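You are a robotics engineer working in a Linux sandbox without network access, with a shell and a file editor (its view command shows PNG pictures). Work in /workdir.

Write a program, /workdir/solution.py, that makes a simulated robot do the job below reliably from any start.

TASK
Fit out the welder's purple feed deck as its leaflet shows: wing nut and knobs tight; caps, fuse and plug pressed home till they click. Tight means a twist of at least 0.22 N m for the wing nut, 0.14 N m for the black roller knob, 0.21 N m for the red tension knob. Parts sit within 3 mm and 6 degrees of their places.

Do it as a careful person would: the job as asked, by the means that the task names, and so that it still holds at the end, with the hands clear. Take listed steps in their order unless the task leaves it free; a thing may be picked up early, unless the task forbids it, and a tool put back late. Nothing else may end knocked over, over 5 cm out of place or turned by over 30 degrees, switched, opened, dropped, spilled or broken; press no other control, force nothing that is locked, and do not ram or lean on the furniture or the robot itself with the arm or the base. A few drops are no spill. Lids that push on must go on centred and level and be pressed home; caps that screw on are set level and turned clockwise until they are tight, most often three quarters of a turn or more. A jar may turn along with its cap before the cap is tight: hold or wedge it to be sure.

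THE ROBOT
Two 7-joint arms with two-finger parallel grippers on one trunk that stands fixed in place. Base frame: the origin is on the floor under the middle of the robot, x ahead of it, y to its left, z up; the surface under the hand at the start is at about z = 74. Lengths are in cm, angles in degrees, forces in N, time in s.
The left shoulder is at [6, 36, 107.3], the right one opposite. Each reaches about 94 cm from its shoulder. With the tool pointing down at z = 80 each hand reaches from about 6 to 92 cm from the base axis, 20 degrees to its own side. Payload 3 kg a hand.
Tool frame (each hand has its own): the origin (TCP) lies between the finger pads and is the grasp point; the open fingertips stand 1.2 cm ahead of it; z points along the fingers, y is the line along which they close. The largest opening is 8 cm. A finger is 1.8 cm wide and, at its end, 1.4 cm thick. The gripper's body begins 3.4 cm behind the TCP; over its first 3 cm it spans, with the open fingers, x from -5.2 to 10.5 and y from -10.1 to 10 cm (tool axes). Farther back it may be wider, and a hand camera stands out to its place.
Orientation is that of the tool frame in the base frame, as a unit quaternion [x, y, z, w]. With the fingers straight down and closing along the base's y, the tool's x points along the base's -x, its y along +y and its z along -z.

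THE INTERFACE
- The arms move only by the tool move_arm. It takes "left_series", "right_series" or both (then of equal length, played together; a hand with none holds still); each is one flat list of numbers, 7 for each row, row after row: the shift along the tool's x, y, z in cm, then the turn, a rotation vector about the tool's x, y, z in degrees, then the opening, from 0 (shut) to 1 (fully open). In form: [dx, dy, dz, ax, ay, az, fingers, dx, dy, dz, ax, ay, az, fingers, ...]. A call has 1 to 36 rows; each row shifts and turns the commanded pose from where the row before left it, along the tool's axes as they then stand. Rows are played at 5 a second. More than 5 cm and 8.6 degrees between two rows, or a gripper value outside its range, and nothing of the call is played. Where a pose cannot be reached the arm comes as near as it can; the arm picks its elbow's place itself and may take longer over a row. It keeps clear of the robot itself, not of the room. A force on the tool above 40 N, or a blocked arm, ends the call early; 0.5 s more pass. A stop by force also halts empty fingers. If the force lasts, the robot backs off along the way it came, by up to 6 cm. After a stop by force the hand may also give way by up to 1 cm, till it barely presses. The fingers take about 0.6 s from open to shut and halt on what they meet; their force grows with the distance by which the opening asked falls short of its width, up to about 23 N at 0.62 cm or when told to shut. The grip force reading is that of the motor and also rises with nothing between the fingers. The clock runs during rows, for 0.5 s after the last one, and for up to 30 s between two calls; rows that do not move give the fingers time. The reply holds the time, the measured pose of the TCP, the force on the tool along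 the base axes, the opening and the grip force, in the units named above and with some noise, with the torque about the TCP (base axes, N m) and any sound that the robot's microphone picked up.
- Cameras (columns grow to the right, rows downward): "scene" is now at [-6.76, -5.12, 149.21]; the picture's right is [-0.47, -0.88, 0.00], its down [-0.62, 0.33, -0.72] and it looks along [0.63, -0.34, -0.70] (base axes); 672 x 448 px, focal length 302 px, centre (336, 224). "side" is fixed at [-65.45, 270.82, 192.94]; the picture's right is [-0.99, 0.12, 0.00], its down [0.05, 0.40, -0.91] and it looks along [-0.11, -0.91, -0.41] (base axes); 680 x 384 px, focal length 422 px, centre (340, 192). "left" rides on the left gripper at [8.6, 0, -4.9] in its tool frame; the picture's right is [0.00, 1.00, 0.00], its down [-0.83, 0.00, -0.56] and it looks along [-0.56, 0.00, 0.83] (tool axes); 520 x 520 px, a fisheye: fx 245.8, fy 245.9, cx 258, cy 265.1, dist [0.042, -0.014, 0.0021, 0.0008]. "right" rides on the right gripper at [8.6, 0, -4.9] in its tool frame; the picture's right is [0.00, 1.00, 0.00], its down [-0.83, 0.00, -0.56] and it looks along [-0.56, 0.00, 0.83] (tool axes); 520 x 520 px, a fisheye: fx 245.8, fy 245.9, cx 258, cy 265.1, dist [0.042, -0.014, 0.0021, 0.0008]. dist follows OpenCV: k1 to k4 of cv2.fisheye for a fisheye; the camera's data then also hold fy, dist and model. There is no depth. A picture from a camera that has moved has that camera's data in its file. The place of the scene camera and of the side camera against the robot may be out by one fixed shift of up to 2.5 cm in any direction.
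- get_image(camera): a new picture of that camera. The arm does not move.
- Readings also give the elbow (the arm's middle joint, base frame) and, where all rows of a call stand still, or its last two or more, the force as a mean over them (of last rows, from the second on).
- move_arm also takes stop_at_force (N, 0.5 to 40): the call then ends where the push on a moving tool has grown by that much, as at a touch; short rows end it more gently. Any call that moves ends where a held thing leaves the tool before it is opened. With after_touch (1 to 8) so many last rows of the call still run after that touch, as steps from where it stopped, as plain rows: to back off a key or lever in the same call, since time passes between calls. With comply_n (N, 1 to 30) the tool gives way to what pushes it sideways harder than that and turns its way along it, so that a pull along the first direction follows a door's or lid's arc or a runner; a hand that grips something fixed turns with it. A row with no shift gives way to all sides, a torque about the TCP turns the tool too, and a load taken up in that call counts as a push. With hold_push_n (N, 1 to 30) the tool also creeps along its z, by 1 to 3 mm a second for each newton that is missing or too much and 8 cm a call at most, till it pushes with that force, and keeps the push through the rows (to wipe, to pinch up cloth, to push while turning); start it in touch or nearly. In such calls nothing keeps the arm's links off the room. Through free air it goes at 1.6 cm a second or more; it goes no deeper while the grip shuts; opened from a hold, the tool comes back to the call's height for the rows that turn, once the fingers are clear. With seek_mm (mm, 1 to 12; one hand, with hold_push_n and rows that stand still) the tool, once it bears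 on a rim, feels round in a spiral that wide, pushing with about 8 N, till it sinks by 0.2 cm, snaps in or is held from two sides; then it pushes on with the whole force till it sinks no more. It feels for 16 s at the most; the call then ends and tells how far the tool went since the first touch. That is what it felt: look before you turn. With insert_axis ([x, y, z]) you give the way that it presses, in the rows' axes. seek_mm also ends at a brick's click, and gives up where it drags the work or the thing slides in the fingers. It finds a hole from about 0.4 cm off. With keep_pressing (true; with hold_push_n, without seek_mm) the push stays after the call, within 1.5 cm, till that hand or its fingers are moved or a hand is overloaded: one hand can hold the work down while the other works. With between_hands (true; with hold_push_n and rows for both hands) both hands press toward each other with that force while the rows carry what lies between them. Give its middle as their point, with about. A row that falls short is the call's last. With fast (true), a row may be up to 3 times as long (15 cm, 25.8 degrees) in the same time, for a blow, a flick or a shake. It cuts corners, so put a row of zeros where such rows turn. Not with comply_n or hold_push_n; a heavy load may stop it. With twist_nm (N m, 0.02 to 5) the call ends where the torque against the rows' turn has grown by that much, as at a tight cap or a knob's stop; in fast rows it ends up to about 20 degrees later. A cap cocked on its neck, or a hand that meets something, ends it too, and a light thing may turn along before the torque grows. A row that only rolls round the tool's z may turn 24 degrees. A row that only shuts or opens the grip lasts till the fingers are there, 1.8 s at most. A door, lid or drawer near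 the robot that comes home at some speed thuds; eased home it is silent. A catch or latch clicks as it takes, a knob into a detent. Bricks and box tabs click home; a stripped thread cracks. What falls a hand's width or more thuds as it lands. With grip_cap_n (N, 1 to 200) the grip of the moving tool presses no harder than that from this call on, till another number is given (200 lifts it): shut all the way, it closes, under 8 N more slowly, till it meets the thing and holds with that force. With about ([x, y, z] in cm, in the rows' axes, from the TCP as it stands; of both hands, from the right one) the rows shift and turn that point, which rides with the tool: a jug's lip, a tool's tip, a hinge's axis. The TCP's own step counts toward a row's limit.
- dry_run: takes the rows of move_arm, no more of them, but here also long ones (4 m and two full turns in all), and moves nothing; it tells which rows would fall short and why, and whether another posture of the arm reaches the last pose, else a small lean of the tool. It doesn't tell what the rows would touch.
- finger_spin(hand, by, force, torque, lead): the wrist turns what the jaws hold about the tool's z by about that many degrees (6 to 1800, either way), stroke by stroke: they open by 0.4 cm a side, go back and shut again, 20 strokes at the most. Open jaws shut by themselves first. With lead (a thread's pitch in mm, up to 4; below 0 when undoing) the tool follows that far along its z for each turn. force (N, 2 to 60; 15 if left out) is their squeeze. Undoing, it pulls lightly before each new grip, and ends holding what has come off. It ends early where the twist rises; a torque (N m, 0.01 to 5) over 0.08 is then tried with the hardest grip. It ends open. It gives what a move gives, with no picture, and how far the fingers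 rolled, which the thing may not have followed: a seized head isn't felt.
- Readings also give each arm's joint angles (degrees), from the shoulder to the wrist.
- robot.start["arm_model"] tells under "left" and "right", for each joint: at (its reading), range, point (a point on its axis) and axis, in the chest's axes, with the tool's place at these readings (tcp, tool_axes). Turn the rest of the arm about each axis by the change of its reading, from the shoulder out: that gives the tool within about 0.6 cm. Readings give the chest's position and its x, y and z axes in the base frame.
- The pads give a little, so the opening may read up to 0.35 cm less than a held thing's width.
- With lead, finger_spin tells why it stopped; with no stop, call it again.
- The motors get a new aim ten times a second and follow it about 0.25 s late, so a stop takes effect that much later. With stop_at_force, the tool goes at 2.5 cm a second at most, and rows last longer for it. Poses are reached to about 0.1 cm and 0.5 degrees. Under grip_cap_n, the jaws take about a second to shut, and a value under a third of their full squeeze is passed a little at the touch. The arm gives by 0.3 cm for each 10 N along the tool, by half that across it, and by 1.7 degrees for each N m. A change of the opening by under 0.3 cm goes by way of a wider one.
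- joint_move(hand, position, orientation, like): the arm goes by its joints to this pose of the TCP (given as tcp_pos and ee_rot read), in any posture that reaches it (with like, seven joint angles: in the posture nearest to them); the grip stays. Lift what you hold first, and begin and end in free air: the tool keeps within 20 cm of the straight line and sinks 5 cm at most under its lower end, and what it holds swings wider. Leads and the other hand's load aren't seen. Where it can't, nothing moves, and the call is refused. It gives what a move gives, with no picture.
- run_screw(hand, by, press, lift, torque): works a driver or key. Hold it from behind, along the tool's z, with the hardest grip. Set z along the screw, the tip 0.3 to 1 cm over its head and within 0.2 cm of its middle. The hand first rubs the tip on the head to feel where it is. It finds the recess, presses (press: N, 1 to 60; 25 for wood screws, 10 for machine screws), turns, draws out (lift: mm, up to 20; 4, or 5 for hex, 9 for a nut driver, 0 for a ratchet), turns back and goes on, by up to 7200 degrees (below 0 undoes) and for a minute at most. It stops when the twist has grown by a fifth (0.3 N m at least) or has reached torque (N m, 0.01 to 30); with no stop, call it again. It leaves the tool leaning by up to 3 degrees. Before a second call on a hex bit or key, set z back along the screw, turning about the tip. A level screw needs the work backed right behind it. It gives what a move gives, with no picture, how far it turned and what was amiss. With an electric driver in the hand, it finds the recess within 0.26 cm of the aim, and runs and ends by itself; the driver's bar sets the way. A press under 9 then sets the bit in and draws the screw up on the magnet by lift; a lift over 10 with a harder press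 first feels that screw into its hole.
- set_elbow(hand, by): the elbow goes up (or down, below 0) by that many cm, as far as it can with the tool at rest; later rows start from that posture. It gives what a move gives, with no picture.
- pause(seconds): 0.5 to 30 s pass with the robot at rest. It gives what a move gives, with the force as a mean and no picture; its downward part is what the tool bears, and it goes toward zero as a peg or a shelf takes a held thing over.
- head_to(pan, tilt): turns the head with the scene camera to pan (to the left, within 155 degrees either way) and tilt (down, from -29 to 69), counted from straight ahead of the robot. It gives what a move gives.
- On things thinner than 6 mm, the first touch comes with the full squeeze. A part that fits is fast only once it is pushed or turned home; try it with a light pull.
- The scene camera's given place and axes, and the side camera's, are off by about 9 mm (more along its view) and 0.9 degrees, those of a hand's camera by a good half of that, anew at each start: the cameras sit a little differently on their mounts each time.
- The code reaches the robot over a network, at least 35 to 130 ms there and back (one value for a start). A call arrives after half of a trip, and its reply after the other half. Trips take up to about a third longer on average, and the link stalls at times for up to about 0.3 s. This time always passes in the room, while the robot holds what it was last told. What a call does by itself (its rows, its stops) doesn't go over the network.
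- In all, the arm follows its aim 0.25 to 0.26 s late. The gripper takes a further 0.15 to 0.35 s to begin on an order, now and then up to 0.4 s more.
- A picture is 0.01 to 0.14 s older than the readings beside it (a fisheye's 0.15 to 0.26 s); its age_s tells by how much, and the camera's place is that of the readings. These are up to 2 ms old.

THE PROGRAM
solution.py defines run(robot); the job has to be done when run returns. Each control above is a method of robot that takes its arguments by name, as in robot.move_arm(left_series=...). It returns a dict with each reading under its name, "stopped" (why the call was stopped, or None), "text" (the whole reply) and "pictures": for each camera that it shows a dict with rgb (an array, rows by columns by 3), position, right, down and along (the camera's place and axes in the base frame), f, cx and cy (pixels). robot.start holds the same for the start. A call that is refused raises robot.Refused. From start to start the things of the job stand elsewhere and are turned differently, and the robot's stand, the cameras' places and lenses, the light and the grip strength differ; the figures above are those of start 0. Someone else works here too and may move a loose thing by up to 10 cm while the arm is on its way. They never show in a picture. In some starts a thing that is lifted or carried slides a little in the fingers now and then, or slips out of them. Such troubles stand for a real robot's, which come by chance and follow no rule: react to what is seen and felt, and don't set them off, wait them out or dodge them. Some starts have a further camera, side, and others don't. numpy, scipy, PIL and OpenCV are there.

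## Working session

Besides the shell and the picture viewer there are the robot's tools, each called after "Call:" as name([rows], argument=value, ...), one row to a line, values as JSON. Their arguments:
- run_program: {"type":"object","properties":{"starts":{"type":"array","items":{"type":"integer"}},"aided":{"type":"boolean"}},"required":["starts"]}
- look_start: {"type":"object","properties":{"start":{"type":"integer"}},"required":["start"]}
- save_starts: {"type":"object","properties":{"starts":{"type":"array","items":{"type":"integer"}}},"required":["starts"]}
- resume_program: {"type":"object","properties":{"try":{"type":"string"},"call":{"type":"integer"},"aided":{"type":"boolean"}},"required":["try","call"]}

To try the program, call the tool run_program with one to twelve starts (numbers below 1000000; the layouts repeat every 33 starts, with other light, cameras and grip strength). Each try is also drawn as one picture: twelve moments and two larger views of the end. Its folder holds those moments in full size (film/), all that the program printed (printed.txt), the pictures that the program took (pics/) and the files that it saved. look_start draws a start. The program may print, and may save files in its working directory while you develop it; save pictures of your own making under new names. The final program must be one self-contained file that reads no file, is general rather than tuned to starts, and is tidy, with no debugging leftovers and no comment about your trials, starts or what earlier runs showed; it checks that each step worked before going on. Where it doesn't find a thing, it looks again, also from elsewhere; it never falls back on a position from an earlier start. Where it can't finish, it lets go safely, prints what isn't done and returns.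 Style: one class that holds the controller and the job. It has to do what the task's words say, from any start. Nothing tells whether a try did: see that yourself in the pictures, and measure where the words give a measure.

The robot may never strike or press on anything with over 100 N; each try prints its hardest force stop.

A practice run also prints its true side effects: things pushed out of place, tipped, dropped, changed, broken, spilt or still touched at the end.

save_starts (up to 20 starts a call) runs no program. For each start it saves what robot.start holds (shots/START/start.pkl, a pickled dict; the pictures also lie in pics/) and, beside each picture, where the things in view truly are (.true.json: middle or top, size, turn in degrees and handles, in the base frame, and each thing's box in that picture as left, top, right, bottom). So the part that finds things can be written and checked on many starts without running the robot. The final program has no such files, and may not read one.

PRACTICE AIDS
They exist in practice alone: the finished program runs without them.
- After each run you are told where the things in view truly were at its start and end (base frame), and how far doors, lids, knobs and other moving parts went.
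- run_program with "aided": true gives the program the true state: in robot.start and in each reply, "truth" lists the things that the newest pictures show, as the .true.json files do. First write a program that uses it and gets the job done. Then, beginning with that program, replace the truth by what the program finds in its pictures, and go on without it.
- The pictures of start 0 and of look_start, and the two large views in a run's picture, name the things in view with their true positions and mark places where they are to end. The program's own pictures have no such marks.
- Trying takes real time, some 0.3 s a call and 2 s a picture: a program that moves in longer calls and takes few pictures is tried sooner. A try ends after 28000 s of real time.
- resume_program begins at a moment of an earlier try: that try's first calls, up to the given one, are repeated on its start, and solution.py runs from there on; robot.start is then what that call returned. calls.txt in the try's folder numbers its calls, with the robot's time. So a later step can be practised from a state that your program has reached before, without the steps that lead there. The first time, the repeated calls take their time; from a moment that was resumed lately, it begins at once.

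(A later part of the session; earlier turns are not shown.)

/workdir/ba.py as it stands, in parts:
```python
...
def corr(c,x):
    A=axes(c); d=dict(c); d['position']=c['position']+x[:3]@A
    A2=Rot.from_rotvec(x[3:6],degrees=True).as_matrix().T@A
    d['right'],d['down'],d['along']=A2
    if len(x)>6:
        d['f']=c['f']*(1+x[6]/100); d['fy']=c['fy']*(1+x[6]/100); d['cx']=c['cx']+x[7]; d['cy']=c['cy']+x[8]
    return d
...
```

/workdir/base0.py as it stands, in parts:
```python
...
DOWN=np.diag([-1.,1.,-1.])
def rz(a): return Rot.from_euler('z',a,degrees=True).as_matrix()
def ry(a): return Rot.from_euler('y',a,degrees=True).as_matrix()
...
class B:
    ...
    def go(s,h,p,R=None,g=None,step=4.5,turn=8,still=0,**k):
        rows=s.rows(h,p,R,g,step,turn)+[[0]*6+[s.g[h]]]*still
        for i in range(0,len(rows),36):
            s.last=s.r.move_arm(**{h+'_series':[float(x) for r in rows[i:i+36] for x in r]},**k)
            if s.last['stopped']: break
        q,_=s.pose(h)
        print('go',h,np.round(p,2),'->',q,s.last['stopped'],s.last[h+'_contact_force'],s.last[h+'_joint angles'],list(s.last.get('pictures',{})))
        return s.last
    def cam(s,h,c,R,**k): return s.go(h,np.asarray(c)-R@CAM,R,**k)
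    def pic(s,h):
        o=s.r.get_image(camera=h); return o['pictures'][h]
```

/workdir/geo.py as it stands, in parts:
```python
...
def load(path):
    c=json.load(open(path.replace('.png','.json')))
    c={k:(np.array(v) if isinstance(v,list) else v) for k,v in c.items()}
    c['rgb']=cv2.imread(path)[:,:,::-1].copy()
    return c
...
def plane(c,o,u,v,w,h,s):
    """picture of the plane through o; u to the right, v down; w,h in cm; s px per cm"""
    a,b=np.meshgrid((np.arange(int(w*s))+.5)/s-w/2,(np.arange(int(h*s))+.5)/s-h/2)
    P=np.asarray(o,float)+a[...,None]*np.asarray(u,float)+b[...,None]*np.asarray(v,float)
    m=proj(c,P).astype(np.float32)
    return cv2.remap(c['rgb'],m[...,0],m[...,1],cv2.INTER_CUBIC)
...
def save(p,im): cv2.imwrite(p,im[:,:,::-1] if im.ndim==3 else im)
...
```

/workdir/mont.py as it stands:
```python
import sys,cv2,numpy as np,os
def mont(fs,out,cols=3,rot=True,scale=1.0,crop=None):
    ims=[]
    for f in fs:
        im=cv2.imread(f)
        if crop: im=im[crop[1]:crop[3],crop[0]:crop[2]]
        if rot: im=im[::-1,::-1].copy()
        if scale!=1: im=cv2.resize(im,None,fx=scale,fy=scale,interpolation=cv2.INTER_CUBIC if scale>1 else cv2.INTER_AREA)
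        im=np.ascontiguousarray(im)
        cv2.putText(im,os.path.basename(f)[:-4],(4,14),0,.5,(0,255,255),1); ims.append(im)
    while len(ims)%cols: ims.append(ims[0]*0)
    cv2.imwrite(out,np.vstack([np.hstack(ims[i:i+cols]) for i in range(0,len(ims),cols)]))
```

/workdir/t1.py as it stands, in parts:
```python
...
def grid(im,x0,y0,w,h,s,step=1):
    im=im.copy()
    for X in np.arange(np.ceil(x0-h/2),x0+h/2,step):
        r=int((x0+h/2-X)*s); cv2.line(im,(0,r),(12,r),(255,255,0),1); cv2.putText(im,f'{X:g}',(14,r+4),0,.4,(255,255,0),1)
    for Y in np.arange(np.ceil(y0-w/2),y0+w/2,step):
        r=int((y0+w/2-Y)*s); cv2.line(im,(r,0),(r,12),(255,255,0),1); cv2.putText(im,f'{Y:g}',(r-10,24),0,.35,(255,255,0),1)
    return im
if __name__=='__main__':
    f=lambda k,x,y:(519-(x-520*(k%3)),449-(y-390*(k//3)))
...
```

View /workdir/v/a.png

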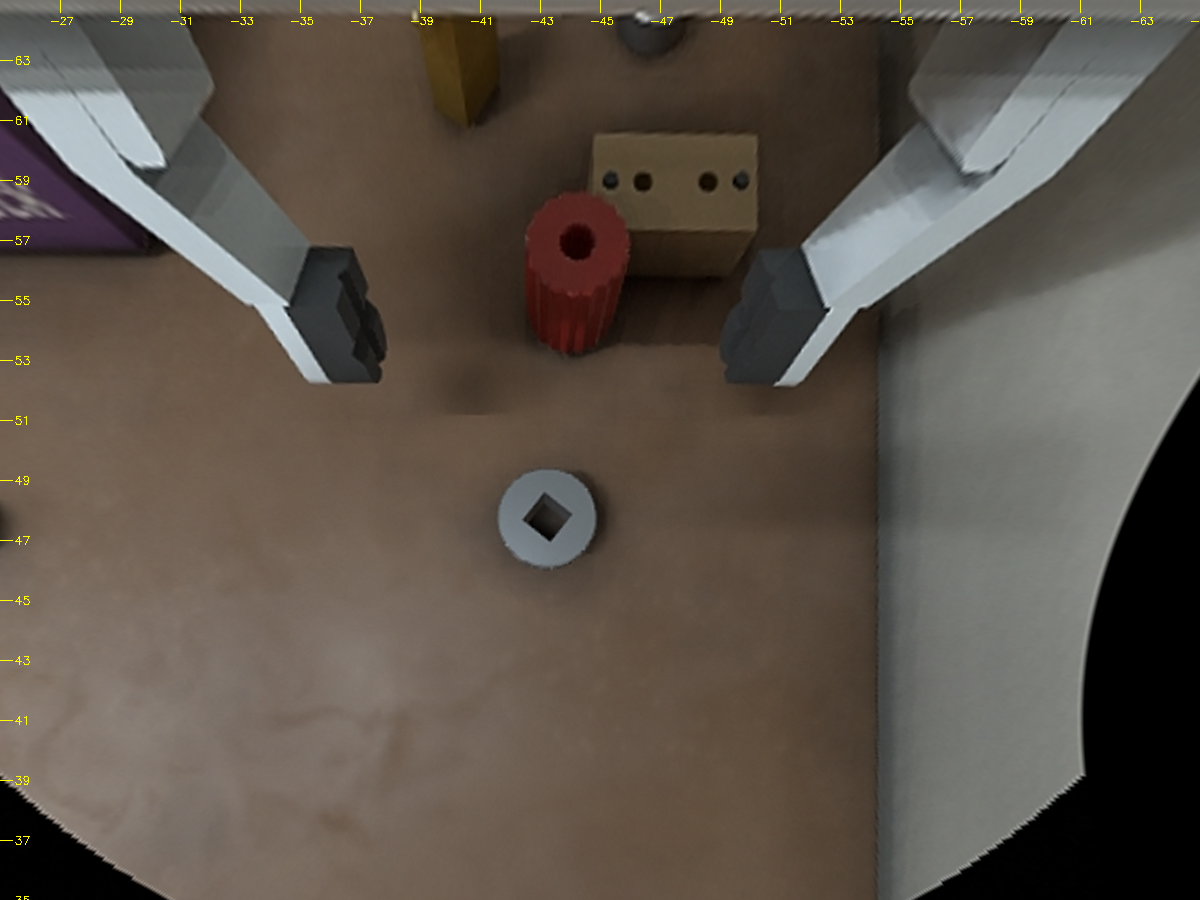

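```bash
cd /workdir; cat > t2.py <<'E'
from t1 import *
c=corr(load('shots/1/pics/000_right.png'),x)
save('v/a.png',grid(top(c,-10,-45,0,100,100,8),-10,-45,100,100,8,5))
E
python3 t2.py
cat base0.py > solution.py; cat >> solution.py <<'E'
def run(robot):
    b=B(robot)
    b.go('right',[55,-22,100],DOWN,still=2)
    def lk(c,t,roll=0):
        ax=np.array(t,float)-c; ax/=np.linalg.norm(ax)
        y=np.cross(ax,[0,0,1.]); y/=np.linalg.norm(y); y=-y
        d=np.cross(ax,y)
        C=np.array([y,d,ax]).T@rz(roll)
        T=np.array([[0,1,0],[-.83,0,-.56],[-.56,0,.83]]).T; T/=np.linalg.norm(T,axis=0)
        b.cam('left',c,C@T.T,still=2); b.pic('left'); print(b.last['right_joint angles'],b.last['right_tcp_pos'])
    b.go('left',[50,15,110],DOWN)
    lk(np.array([55,3,108.]),[55,-22,104]); b.pic('scene')
    b.go('right',[55,-22,100],rz(90)@DOWN,still=2);b.pic('left');b.pic('scene'); print(b.last['right_joint angles'],b.last['right_tcp_pos'])
    b.go('right',[55,-22,100],rz(-90)@DOWN,still=2);b.pic('left');b.pic('scene'); print(b.last['right_joint angles'],b.last['right_tcp_pos'])
    b.go('right',[55,-11,104],rz(-90)@DOWN,still=2);b.pic('left'); print(b.last['right_joint angles'],b.last['right_tcp_pos'])
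    b.go('right',[55,-11,104],rz(-90)@DOWN,g=0,still=6);b.pic('left');b.pic('right'); print(b.last['text'])
    b.go('right',[55,-11,104],rz(-90)@DOWN,g=0.25,still=6);b.pic('left');b.pic('right'); print(b.last['right_width'])
    b.go('right',[55,-22,100],DOWN,g=0,still=2)
    b.go('left',[45,35,110],DOWN)
    b.go('right',[55,-40,92],rz(-90)@ry(-55)@DOWN,g=0,still=2)
    b.pic('scene')
    b.go('right',[55,-60,92],None,step=1,stop_at_force=3); print(b.last['text']); b.pic('scene')
    b.go('right',[55,-40,92])
E
```

```text
(no output)
```

View /workdir/v/a.png

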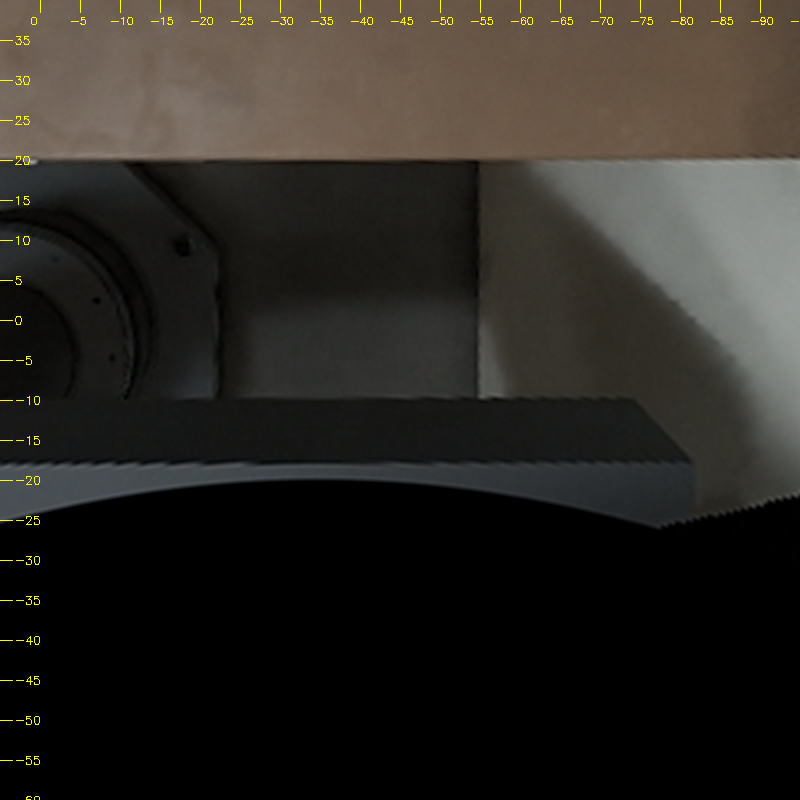

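Call:
run_program(starts=[1])

```text
start 1: the program ran to its end; ended at 38 s after 26 calls; force stops 2, the hardest at 50 N; side effects: none; picture: runs/007_start1/film.png
truly, at the start (base frame, cm): brake washer middle [58.2, 13.5, 75.5], turned -90.0 degrees; blue wire spool middle [64.3, 9.5, 79.5], turned -90.0 degrees; spool washer middle [58.2, 6.0, 75.5], turned -90.0 degrees; spool collar middle [50.6, -5.9, 74.7], turned -174.0 degrees; drive roller middle [47.5, -43.2, 74.6], turned -128.0 degrees; inlet guide middle [79.1, -35.4, 75.6], turned -81.0 degrees; outlet guide middle [61.8, -40.6, 75.6], turned -32.0 degrees; pressure arm middle [71.4, -39.7, 75.3], turned -90.0 degrees; idler bearing middle [64.3, -46.7, 74.4], turned -35.0 degrees; wing nut middle [42.8, 5.9, 75.2], turned 95.0 degrees; black roller knob middle [91.5, -38.5, 74.9], turned -127.0 degrees; yellow bearing cap middle [78.0, -28.3, 74.6], turned 47.0 degrees; green pivot cap middle [47.2, -24.1, 74.6], turned -40.0 degrees; red tension knob middle [54.3, -44.0, 75.3], turned 14.0 degrees; orange fuse middle [65.6, -51.3, 75.3], turned 4.0 degrees; polarity plug middle [77.2, -48.4, 75.8], turned 117.0 degrees
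truly, at the end (base frame, cm): brake washer middle [58.2, 13.5, 75.5], turned -90.0 degrees; blue wire spool middle [64.3, 9.5, 79.5], turned -90.0 degrees; spool washer middle [58.2, 6.0, 75.5], turned -90.0 degrees; drive roller middle [47.5, -43.2, 74.6], turned -128.0 degrees; inlet guide middle [79.1, -35.4, 75.6], turned -81.0 degrees; outlet guide middle [61.8, -40.6, 75.6], turned -32.0 degrees; pressure arm middle [71.4, -39.7, 75.3], turned -90.0 degrees; idler bearing middle [64.3, -46.7, 74.4], turned -35.0 degrees; wing nut middle [42.8, 5.9, 75.2], turned 95.0 degrees; black roller knob middle [91.5, -38.5, 74.9], turned -127.0 degrees; yellow bearing cap middle [78.0, -28.3, 74.6], turned 47.0 degrees; green pivot cap middle [47.2, -24.1, 74.6], turned -40.0 degrees; red tension knob middle [54.3, -44.0, 75.3], turned 14.0 degrees; orange fuse middle [65.6, -51.3, 75.3], turned 4.0 degrees; polarity plug middle [77.2, -48.4, 75.8], turned 117.0 degrees; feed deck middle [64.7, -16.0, 80.6], turned -90.0 degrees
, -0.4, 56.6, 117.1]
right_elbow: [14.59, -32.26, 138.47]
right joints allow a turn about the tool's z of: [0.0, -320.0]
chest position: [0.01, -0.01, 107.31]
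chest axes: [[1.0, 0.0, 0.0], [0.0, 1.0, 0.0], [0.0, 0.0, 1.0]]
head pan, tilt: [-17.0, 48.9]
go right [ 55 -11 104] -> [ 55.07 -10.96 104.05] None [-1.3, -4.7, -0.2] [8.7, 2.4, 18.3, 120.4, -0.4, 57.2, 117.1] []
2.0
go right [ 55 -22 100] -> [ 55.2  -14.66 102.85] stopped in row 7 (left hand): the force on the tool passed its limit at 46 N (the readings are from after the stop) (hand on the other arm); the commanded pose is now the measured one [-0.2, -0.4, -0.1] [7.2, 2.0, 17.2, 122.2, -4.1, 58.4, 85.6] []
go left [ 45  35 110] -> [ 53.48  -5.48 110.23] stopped in row 3 (right hand): the force on the tool passed its limit at 50 N (the readings are from after the stop) (hand on the other arm); the commanded pose is now the measured one [-0.2, -0.6, -0.2] [38.6, 1.8, -0.6, 121.6, 55.2, 33.9, -77.5] []
go right [ 55 -40  92] -> [ 54.78 -39.63  91.61] None [0.2, 0.1, 0.0] [87.9, 54.1, -76.5, 135.9, -0.3, 42.6, 102.1] []
go right [ 55 -60  92] -> [ 54.99 -53.45  92.09] stopped in row 15 (right hand): the force on the tool changed by as much as was asked; the commanded pose now lies on the row's line, as far along as the tool got [-1.2, 1.8, 1.5] [71.9, 54.6, -77.3, 139.2, -2.7, 26.4, 94.0] []
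time: 36.9
left_tcp_pos: [53.51, -5.43, 110.24]
left_ee_rot: [0.563, 0.738, -0.252, 0.275]
left_contact_force: [0.6, -0.8, 0.8]
left_ft_torque: [-0.01, -0.03, -0.03]
left_width: 7.97
left_finger_force: 0.0
left_joint angles: [38.5, 1.9, -0.7, 121.4, 55.2, 34.5, -77.9]
left_elbow: [13.26, 30.26, 138.59]
right_tcp_pos: [54.99, -53.45, 92.09]
right_ee_rot: [0.629, 0.631, -0.322, 0.319]
right_contact_force: [-1.2, 1.8, 1.5]
right_ft_torque: [-0.06, 0.04, -0.02]
right_width: 0.0
right_finger_force: 0.0
right_joint angles: [71.9, 54.6, -77.3, 139.2, -2.7, 26.4, 94.0]
right_elbow: [22.05, -12.83, 124.23]
right joints allow a turn about the tool's z of: [60.0, -340.0]
chest position: [-0.0, 0.0, 107.31]
chest axes: [[1.0, 0.0, 0.0001], [0.0, 1.0, -0.0001], [-0.0001, 0.0001, 1.0]]
head pan, tilt: [-17.0, 48.9]
stops so far: 2, the hardest at 50 N
stopped in row 15 (right hand): the force on the tool changed by as much as was asked; the commanded pose now lies on the row's line, as far along as the tool got
go right [ 55 -40  92] -> [ 55.03 -39.95  91.91] None [0.2, 0.3, -0.1] [87.8, 55.2, -77.1, 135.7, 1.1, 42.5, 100.6] []
```

```bash
cd /workdir; ls runs/007_start1/pics/*.png; grep -v '^\(left\|right\|chest\|head\)' runs/007_start1/printed.txt | head -30; python3 -c "
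from mont import *; import glob
fs=sorted(glob.glob('runs/007_start1/pics/*_left.png'))[1:]
mont(fs,'v/a.png',scale=1.2)
fs=sorted(glob.glob('runs/007_start1/pics/*_scene.png'))[1:]
mont(fs,'v/b.png',rot=False)
fs=sorted(glob.glob('runs/007_start1/pics/*_right.png'))
mont(fs,'v/c.png',crop=(150,290,370,470),scale=3)
"
```

```text
runs/007_start1/pics/000_left.png
runs/007_start1/pics/000_right.png
runs/007_start1/pics/000_scene.png
runs/007_start1/pics/000_side.png
runs/007_start1/pics/005_left.png
runs/007_start1/pics/006_scene.png
runs/007_start1/pics/008_left.png
runs/007_start1/pics/009_scene.png
runs/007_start1/pics/012_left.png
runs/007_start1/pics/013_scene.png
runs/007_start1/pics/015_left.png
runs/007_start1/pics/017_left.png
runs/007_start1/pics/018_right.png
runs/007_start1/pics/021_left.png
runs/007_start1/pics/022_right.png
runs/007_start1/pics/027_scene.png
runs/007_start1/pics/030_scene.png
go right [ 55 -22 100] -> [ 54.87 -21.97 100.04] None [0.0, 0.6, 0.2] [3.0, -1.7, 12.9, 131.7, 0.5, 50.0, 15.6] []
go left [ 50  15 110] -> [ 49.73  15.01 109.93] None [0.4, -0.6, -0.6] [24.1, -12.0, 1.4, 127.8, 0.5, 64.1, 25.1] []
go left [ 55.    -6.45 110.93] -> [ 55.35  -6.52 110.77] None [0.2, 0.4, 0.6] [36.4, 6.7, -2.1, 114.0, 58.3, 45.4, -93.5] []
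[3.0, -1.7, 12.9, 131.7, 0.5, 49.9, 15.6] [54.87, -22.0, 100.03]
go right [ 55 -22 100] -> [ 55.08 -22.02  99.96] None [-0.2, -0.4, -0.4] [4.4, -1.2, 11.5, 131.2, 0.2, 50.2, -74.1] []
[4.4, -1.2, 11.5, 131.2, 0.2, 50.2, -74.1] [55.08, -22.02, 99.96]
go right [ 55 -22 100] -> [ 55.12 -22.06 100.  ] None [0.4, 0.2, -1.0] [3.0, -1.4, 12.9, 131.5, 0.1, 49.5, 105.6] []
[3.0, -1.4, 12.9, 131.5, 0.1, 49.5, 105.6] [55.12, -22.06, 100.0]
go right [ 55 -11 104] -> [ 54.84 -11.11 104.04] None [0.0, 0.0, -2.5] [8.7, 1.9, 18.3, 121.0, -0.3, 57.1, 117.3] []
[8.7, 1.9, 18.3, 121.0, -0.3, 57.1, 117.3] [54.84, -11.11, 104.04]
go right [ 55 -11 104] -> [ 55.13 -11.04 103.99] None [-0.1, -1.8, 0.1] [8.7, 2.2, 18.3, 120.8, -0.4, 56.6, 117.1] []
time: 20.1
go right [ 55 -11 104] -> [ 55.07 -10.96 104.05] None [-1.3, -4.7, -0.2] [8.7, 2.4, 18.3, 120.4, -0.4, 57.2, 117.1] []
2.0
go right [ 55 -22 100] -> [ 55.2  -14.66 102.85] stopped in row 7 (left hand): the force on the tool passed its limit at 46 N (the readings are from after the stop) (hand on the other arm); the commanded pose is now the measured one [-0.2, -0.4, -0.1] [7.2, 2.0, 17.2, 122.2, -4.1, 58.4, 85.6] []
go left [ 45  35 110] -> [ 53.48  -5.48 110.23] stopped in row 3 (right hand): the force on the tool passed its limit at 50 N (the readings are from after the stop) (hand on the other arm); the commanded pose is now the measured one [-0.2, -0.6, -0.2] [38.6, 1.8, -0.6, 121.6, 55.2, 33.9, -77.5] []
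go right [ 55 -40  92] -> [ 54.78 -39.63  91.61] None [0.2, 0.1, 0.0] [87.9, 54.1, -76.5, 135.9, -0.3, 42.6, 102.1] []
go right [ 55 -60  92] -> [ 54.99 -53.45  92.09] stopped in row 15 (right hand): the force on the tool changed by as much as was asked; the commanded pose now lies on the row's line, as far along as the tool got [-1.2, 1.8, 1.5] [71.9, 54.6, -77.3, 139.2, -2.7, 26.4, 94.0] []
time: 36.9
stops so far: 2, the hardest at 50 N
stopped in row 15 (right hand): the force on the tool changed by as much as was asked; the commanded pose now lies on the row's line, as far along as the tool got
go right [ 55 -40  92] -> [ 55.03 -39.95  91.91] None [0.2, 0.3, -0.1] [87.8, 55.2, -77.1, 135.7, 1.1, 42.5, 100.6] []
```

View /workdir/v/a.png

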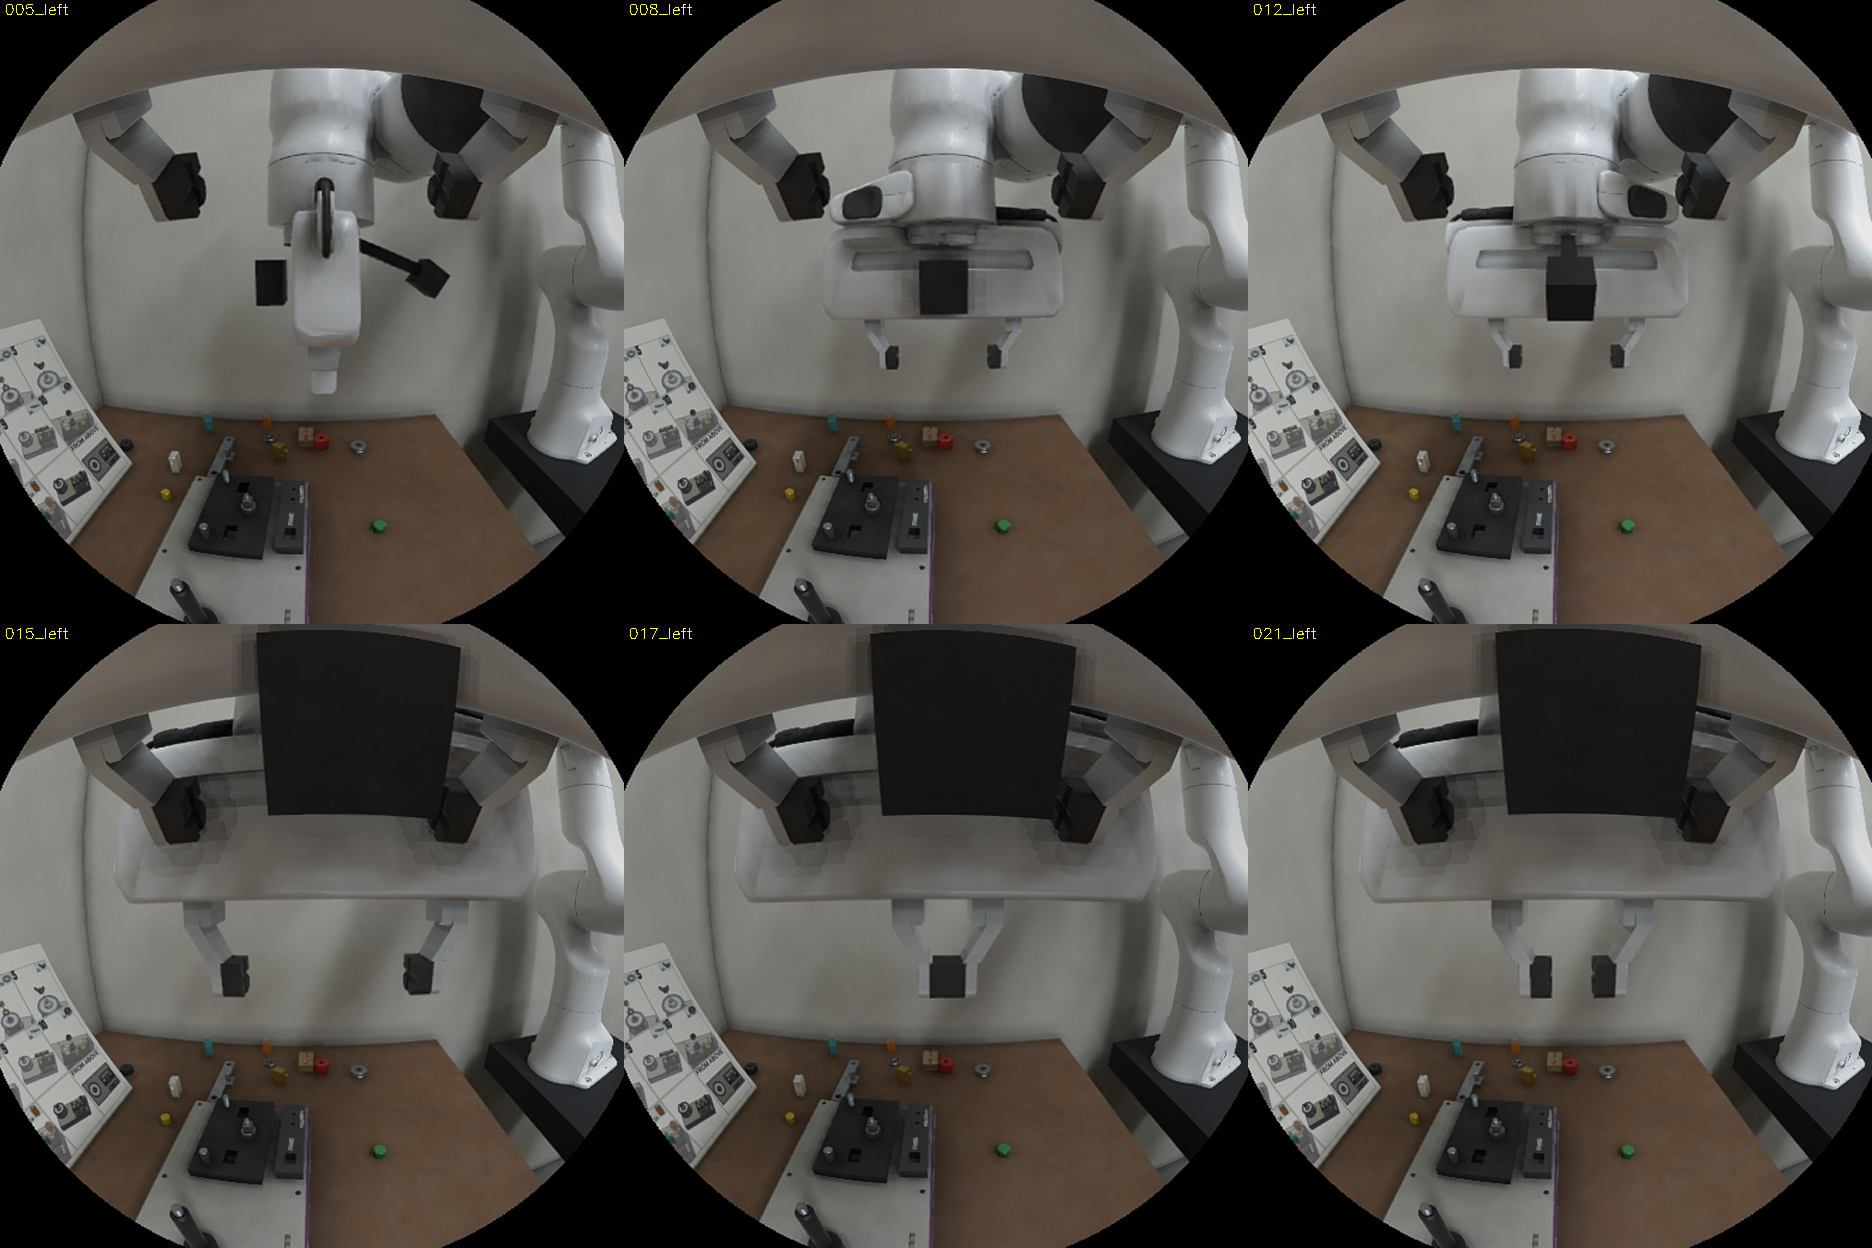

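View /workdir/v/b.png

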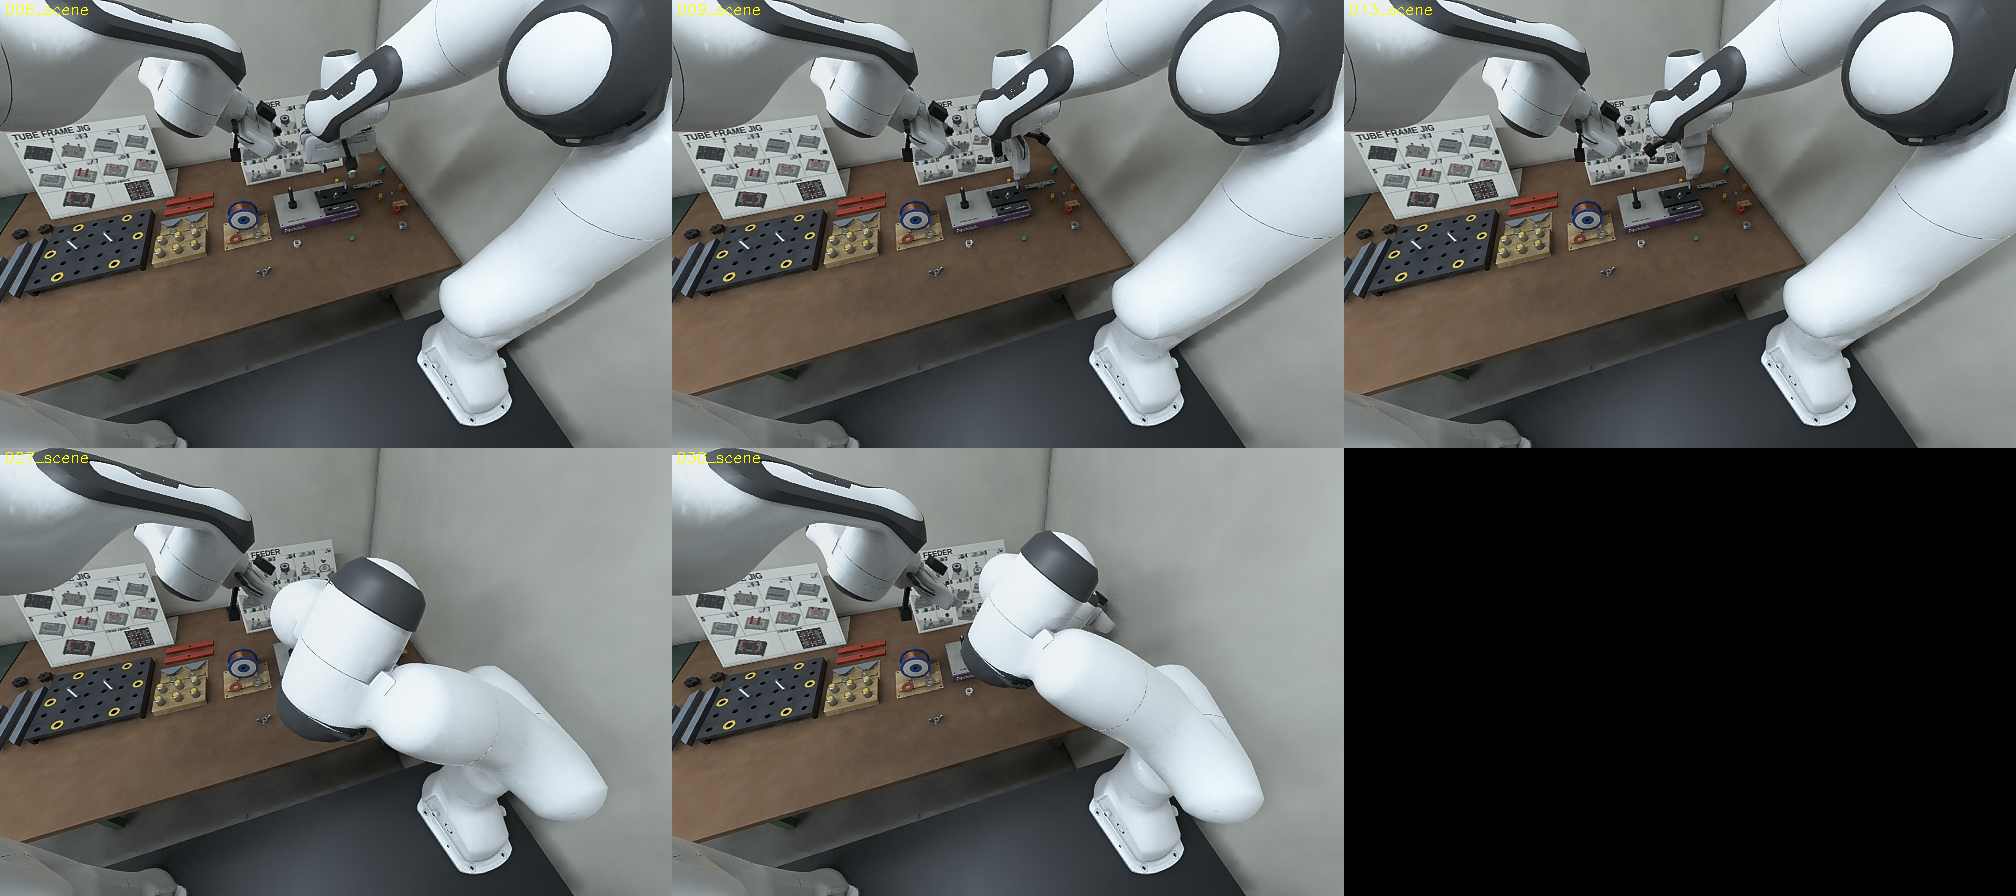

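View /workdir/v/c.png

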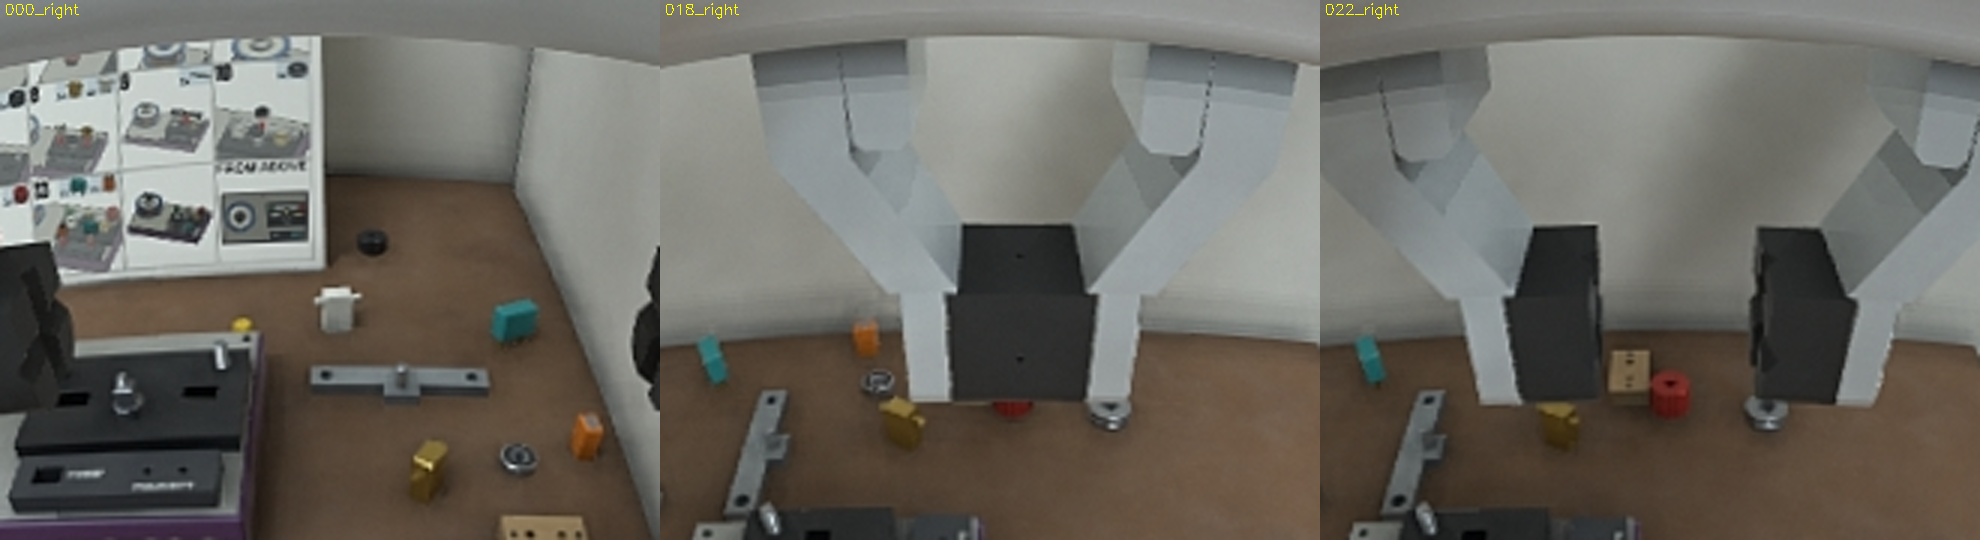

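```bash
cd /workdir; cat > t2.py <<'E'
from t1 import *
def g2(im,w,h,s,cx,cy,step):
    im=im.copy()
    for a in np.arange(np.ceil((cx-w/2)/step)*step,cx+w/2,step):
        r=int((a-cx+w/2)*s); cv2.line(im,(r,0),(r,8),(255,0,0),1); cv2.putText(im,f'{a:g}',(r-6,20),0,.35,(255,0,0),1)
        for b in np.arange(np.ceil((cy-h/2)/step)*step,cy+h/2,step): cv2.circle(im,(r,int((b-cy+h/2)*s)),1,(255,0,0),-1)
    for b in np.arange(np.ceil((cy-h/2)/step)*step,cy+h/2,step):
        r=int((b-cy+h/2)*s); cv2.putText(im,f'{b:g}',(2,r+4),0,.35,(255,0,0),1)
    return im
if __name__=='__main__':
    P='runs/007_start1/pics/'
    a=g2(plane(load(P+'005_left.png'),np.array([54.87,-22,100.03+10]),(-1,0,0),(0,0,-1),28,28,28),28,28,28,0,-10,2)
    b=g2(plane(load(P+'008_left.png'),np.array([55.08,-22,99.96+10]),(-1,0,0),(0,0,-1),28,28,28),28,28,28,0,-10,2)
    c=g2(plane(load(P+'015_left.png'),np.array([54.84,-11.11+.9,104.04+1.5]),(-1,0,0),(0,0,-1),14,7,56),14,7,56,0,-1.5,1)
    d=g2(plane(load(P+'017_left.png'),np.array([55.13,-11.04+.9,103.99+1.5]),(-1,0,0),(0,0,-1),14,7,56),14,7,56,0,-1.5,1)
    save('v/a.png',np.vstack([np.hstack([a,b]),np.hstack([c,d])]))
E
python3 t2.py
```

```text
(no output)
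```

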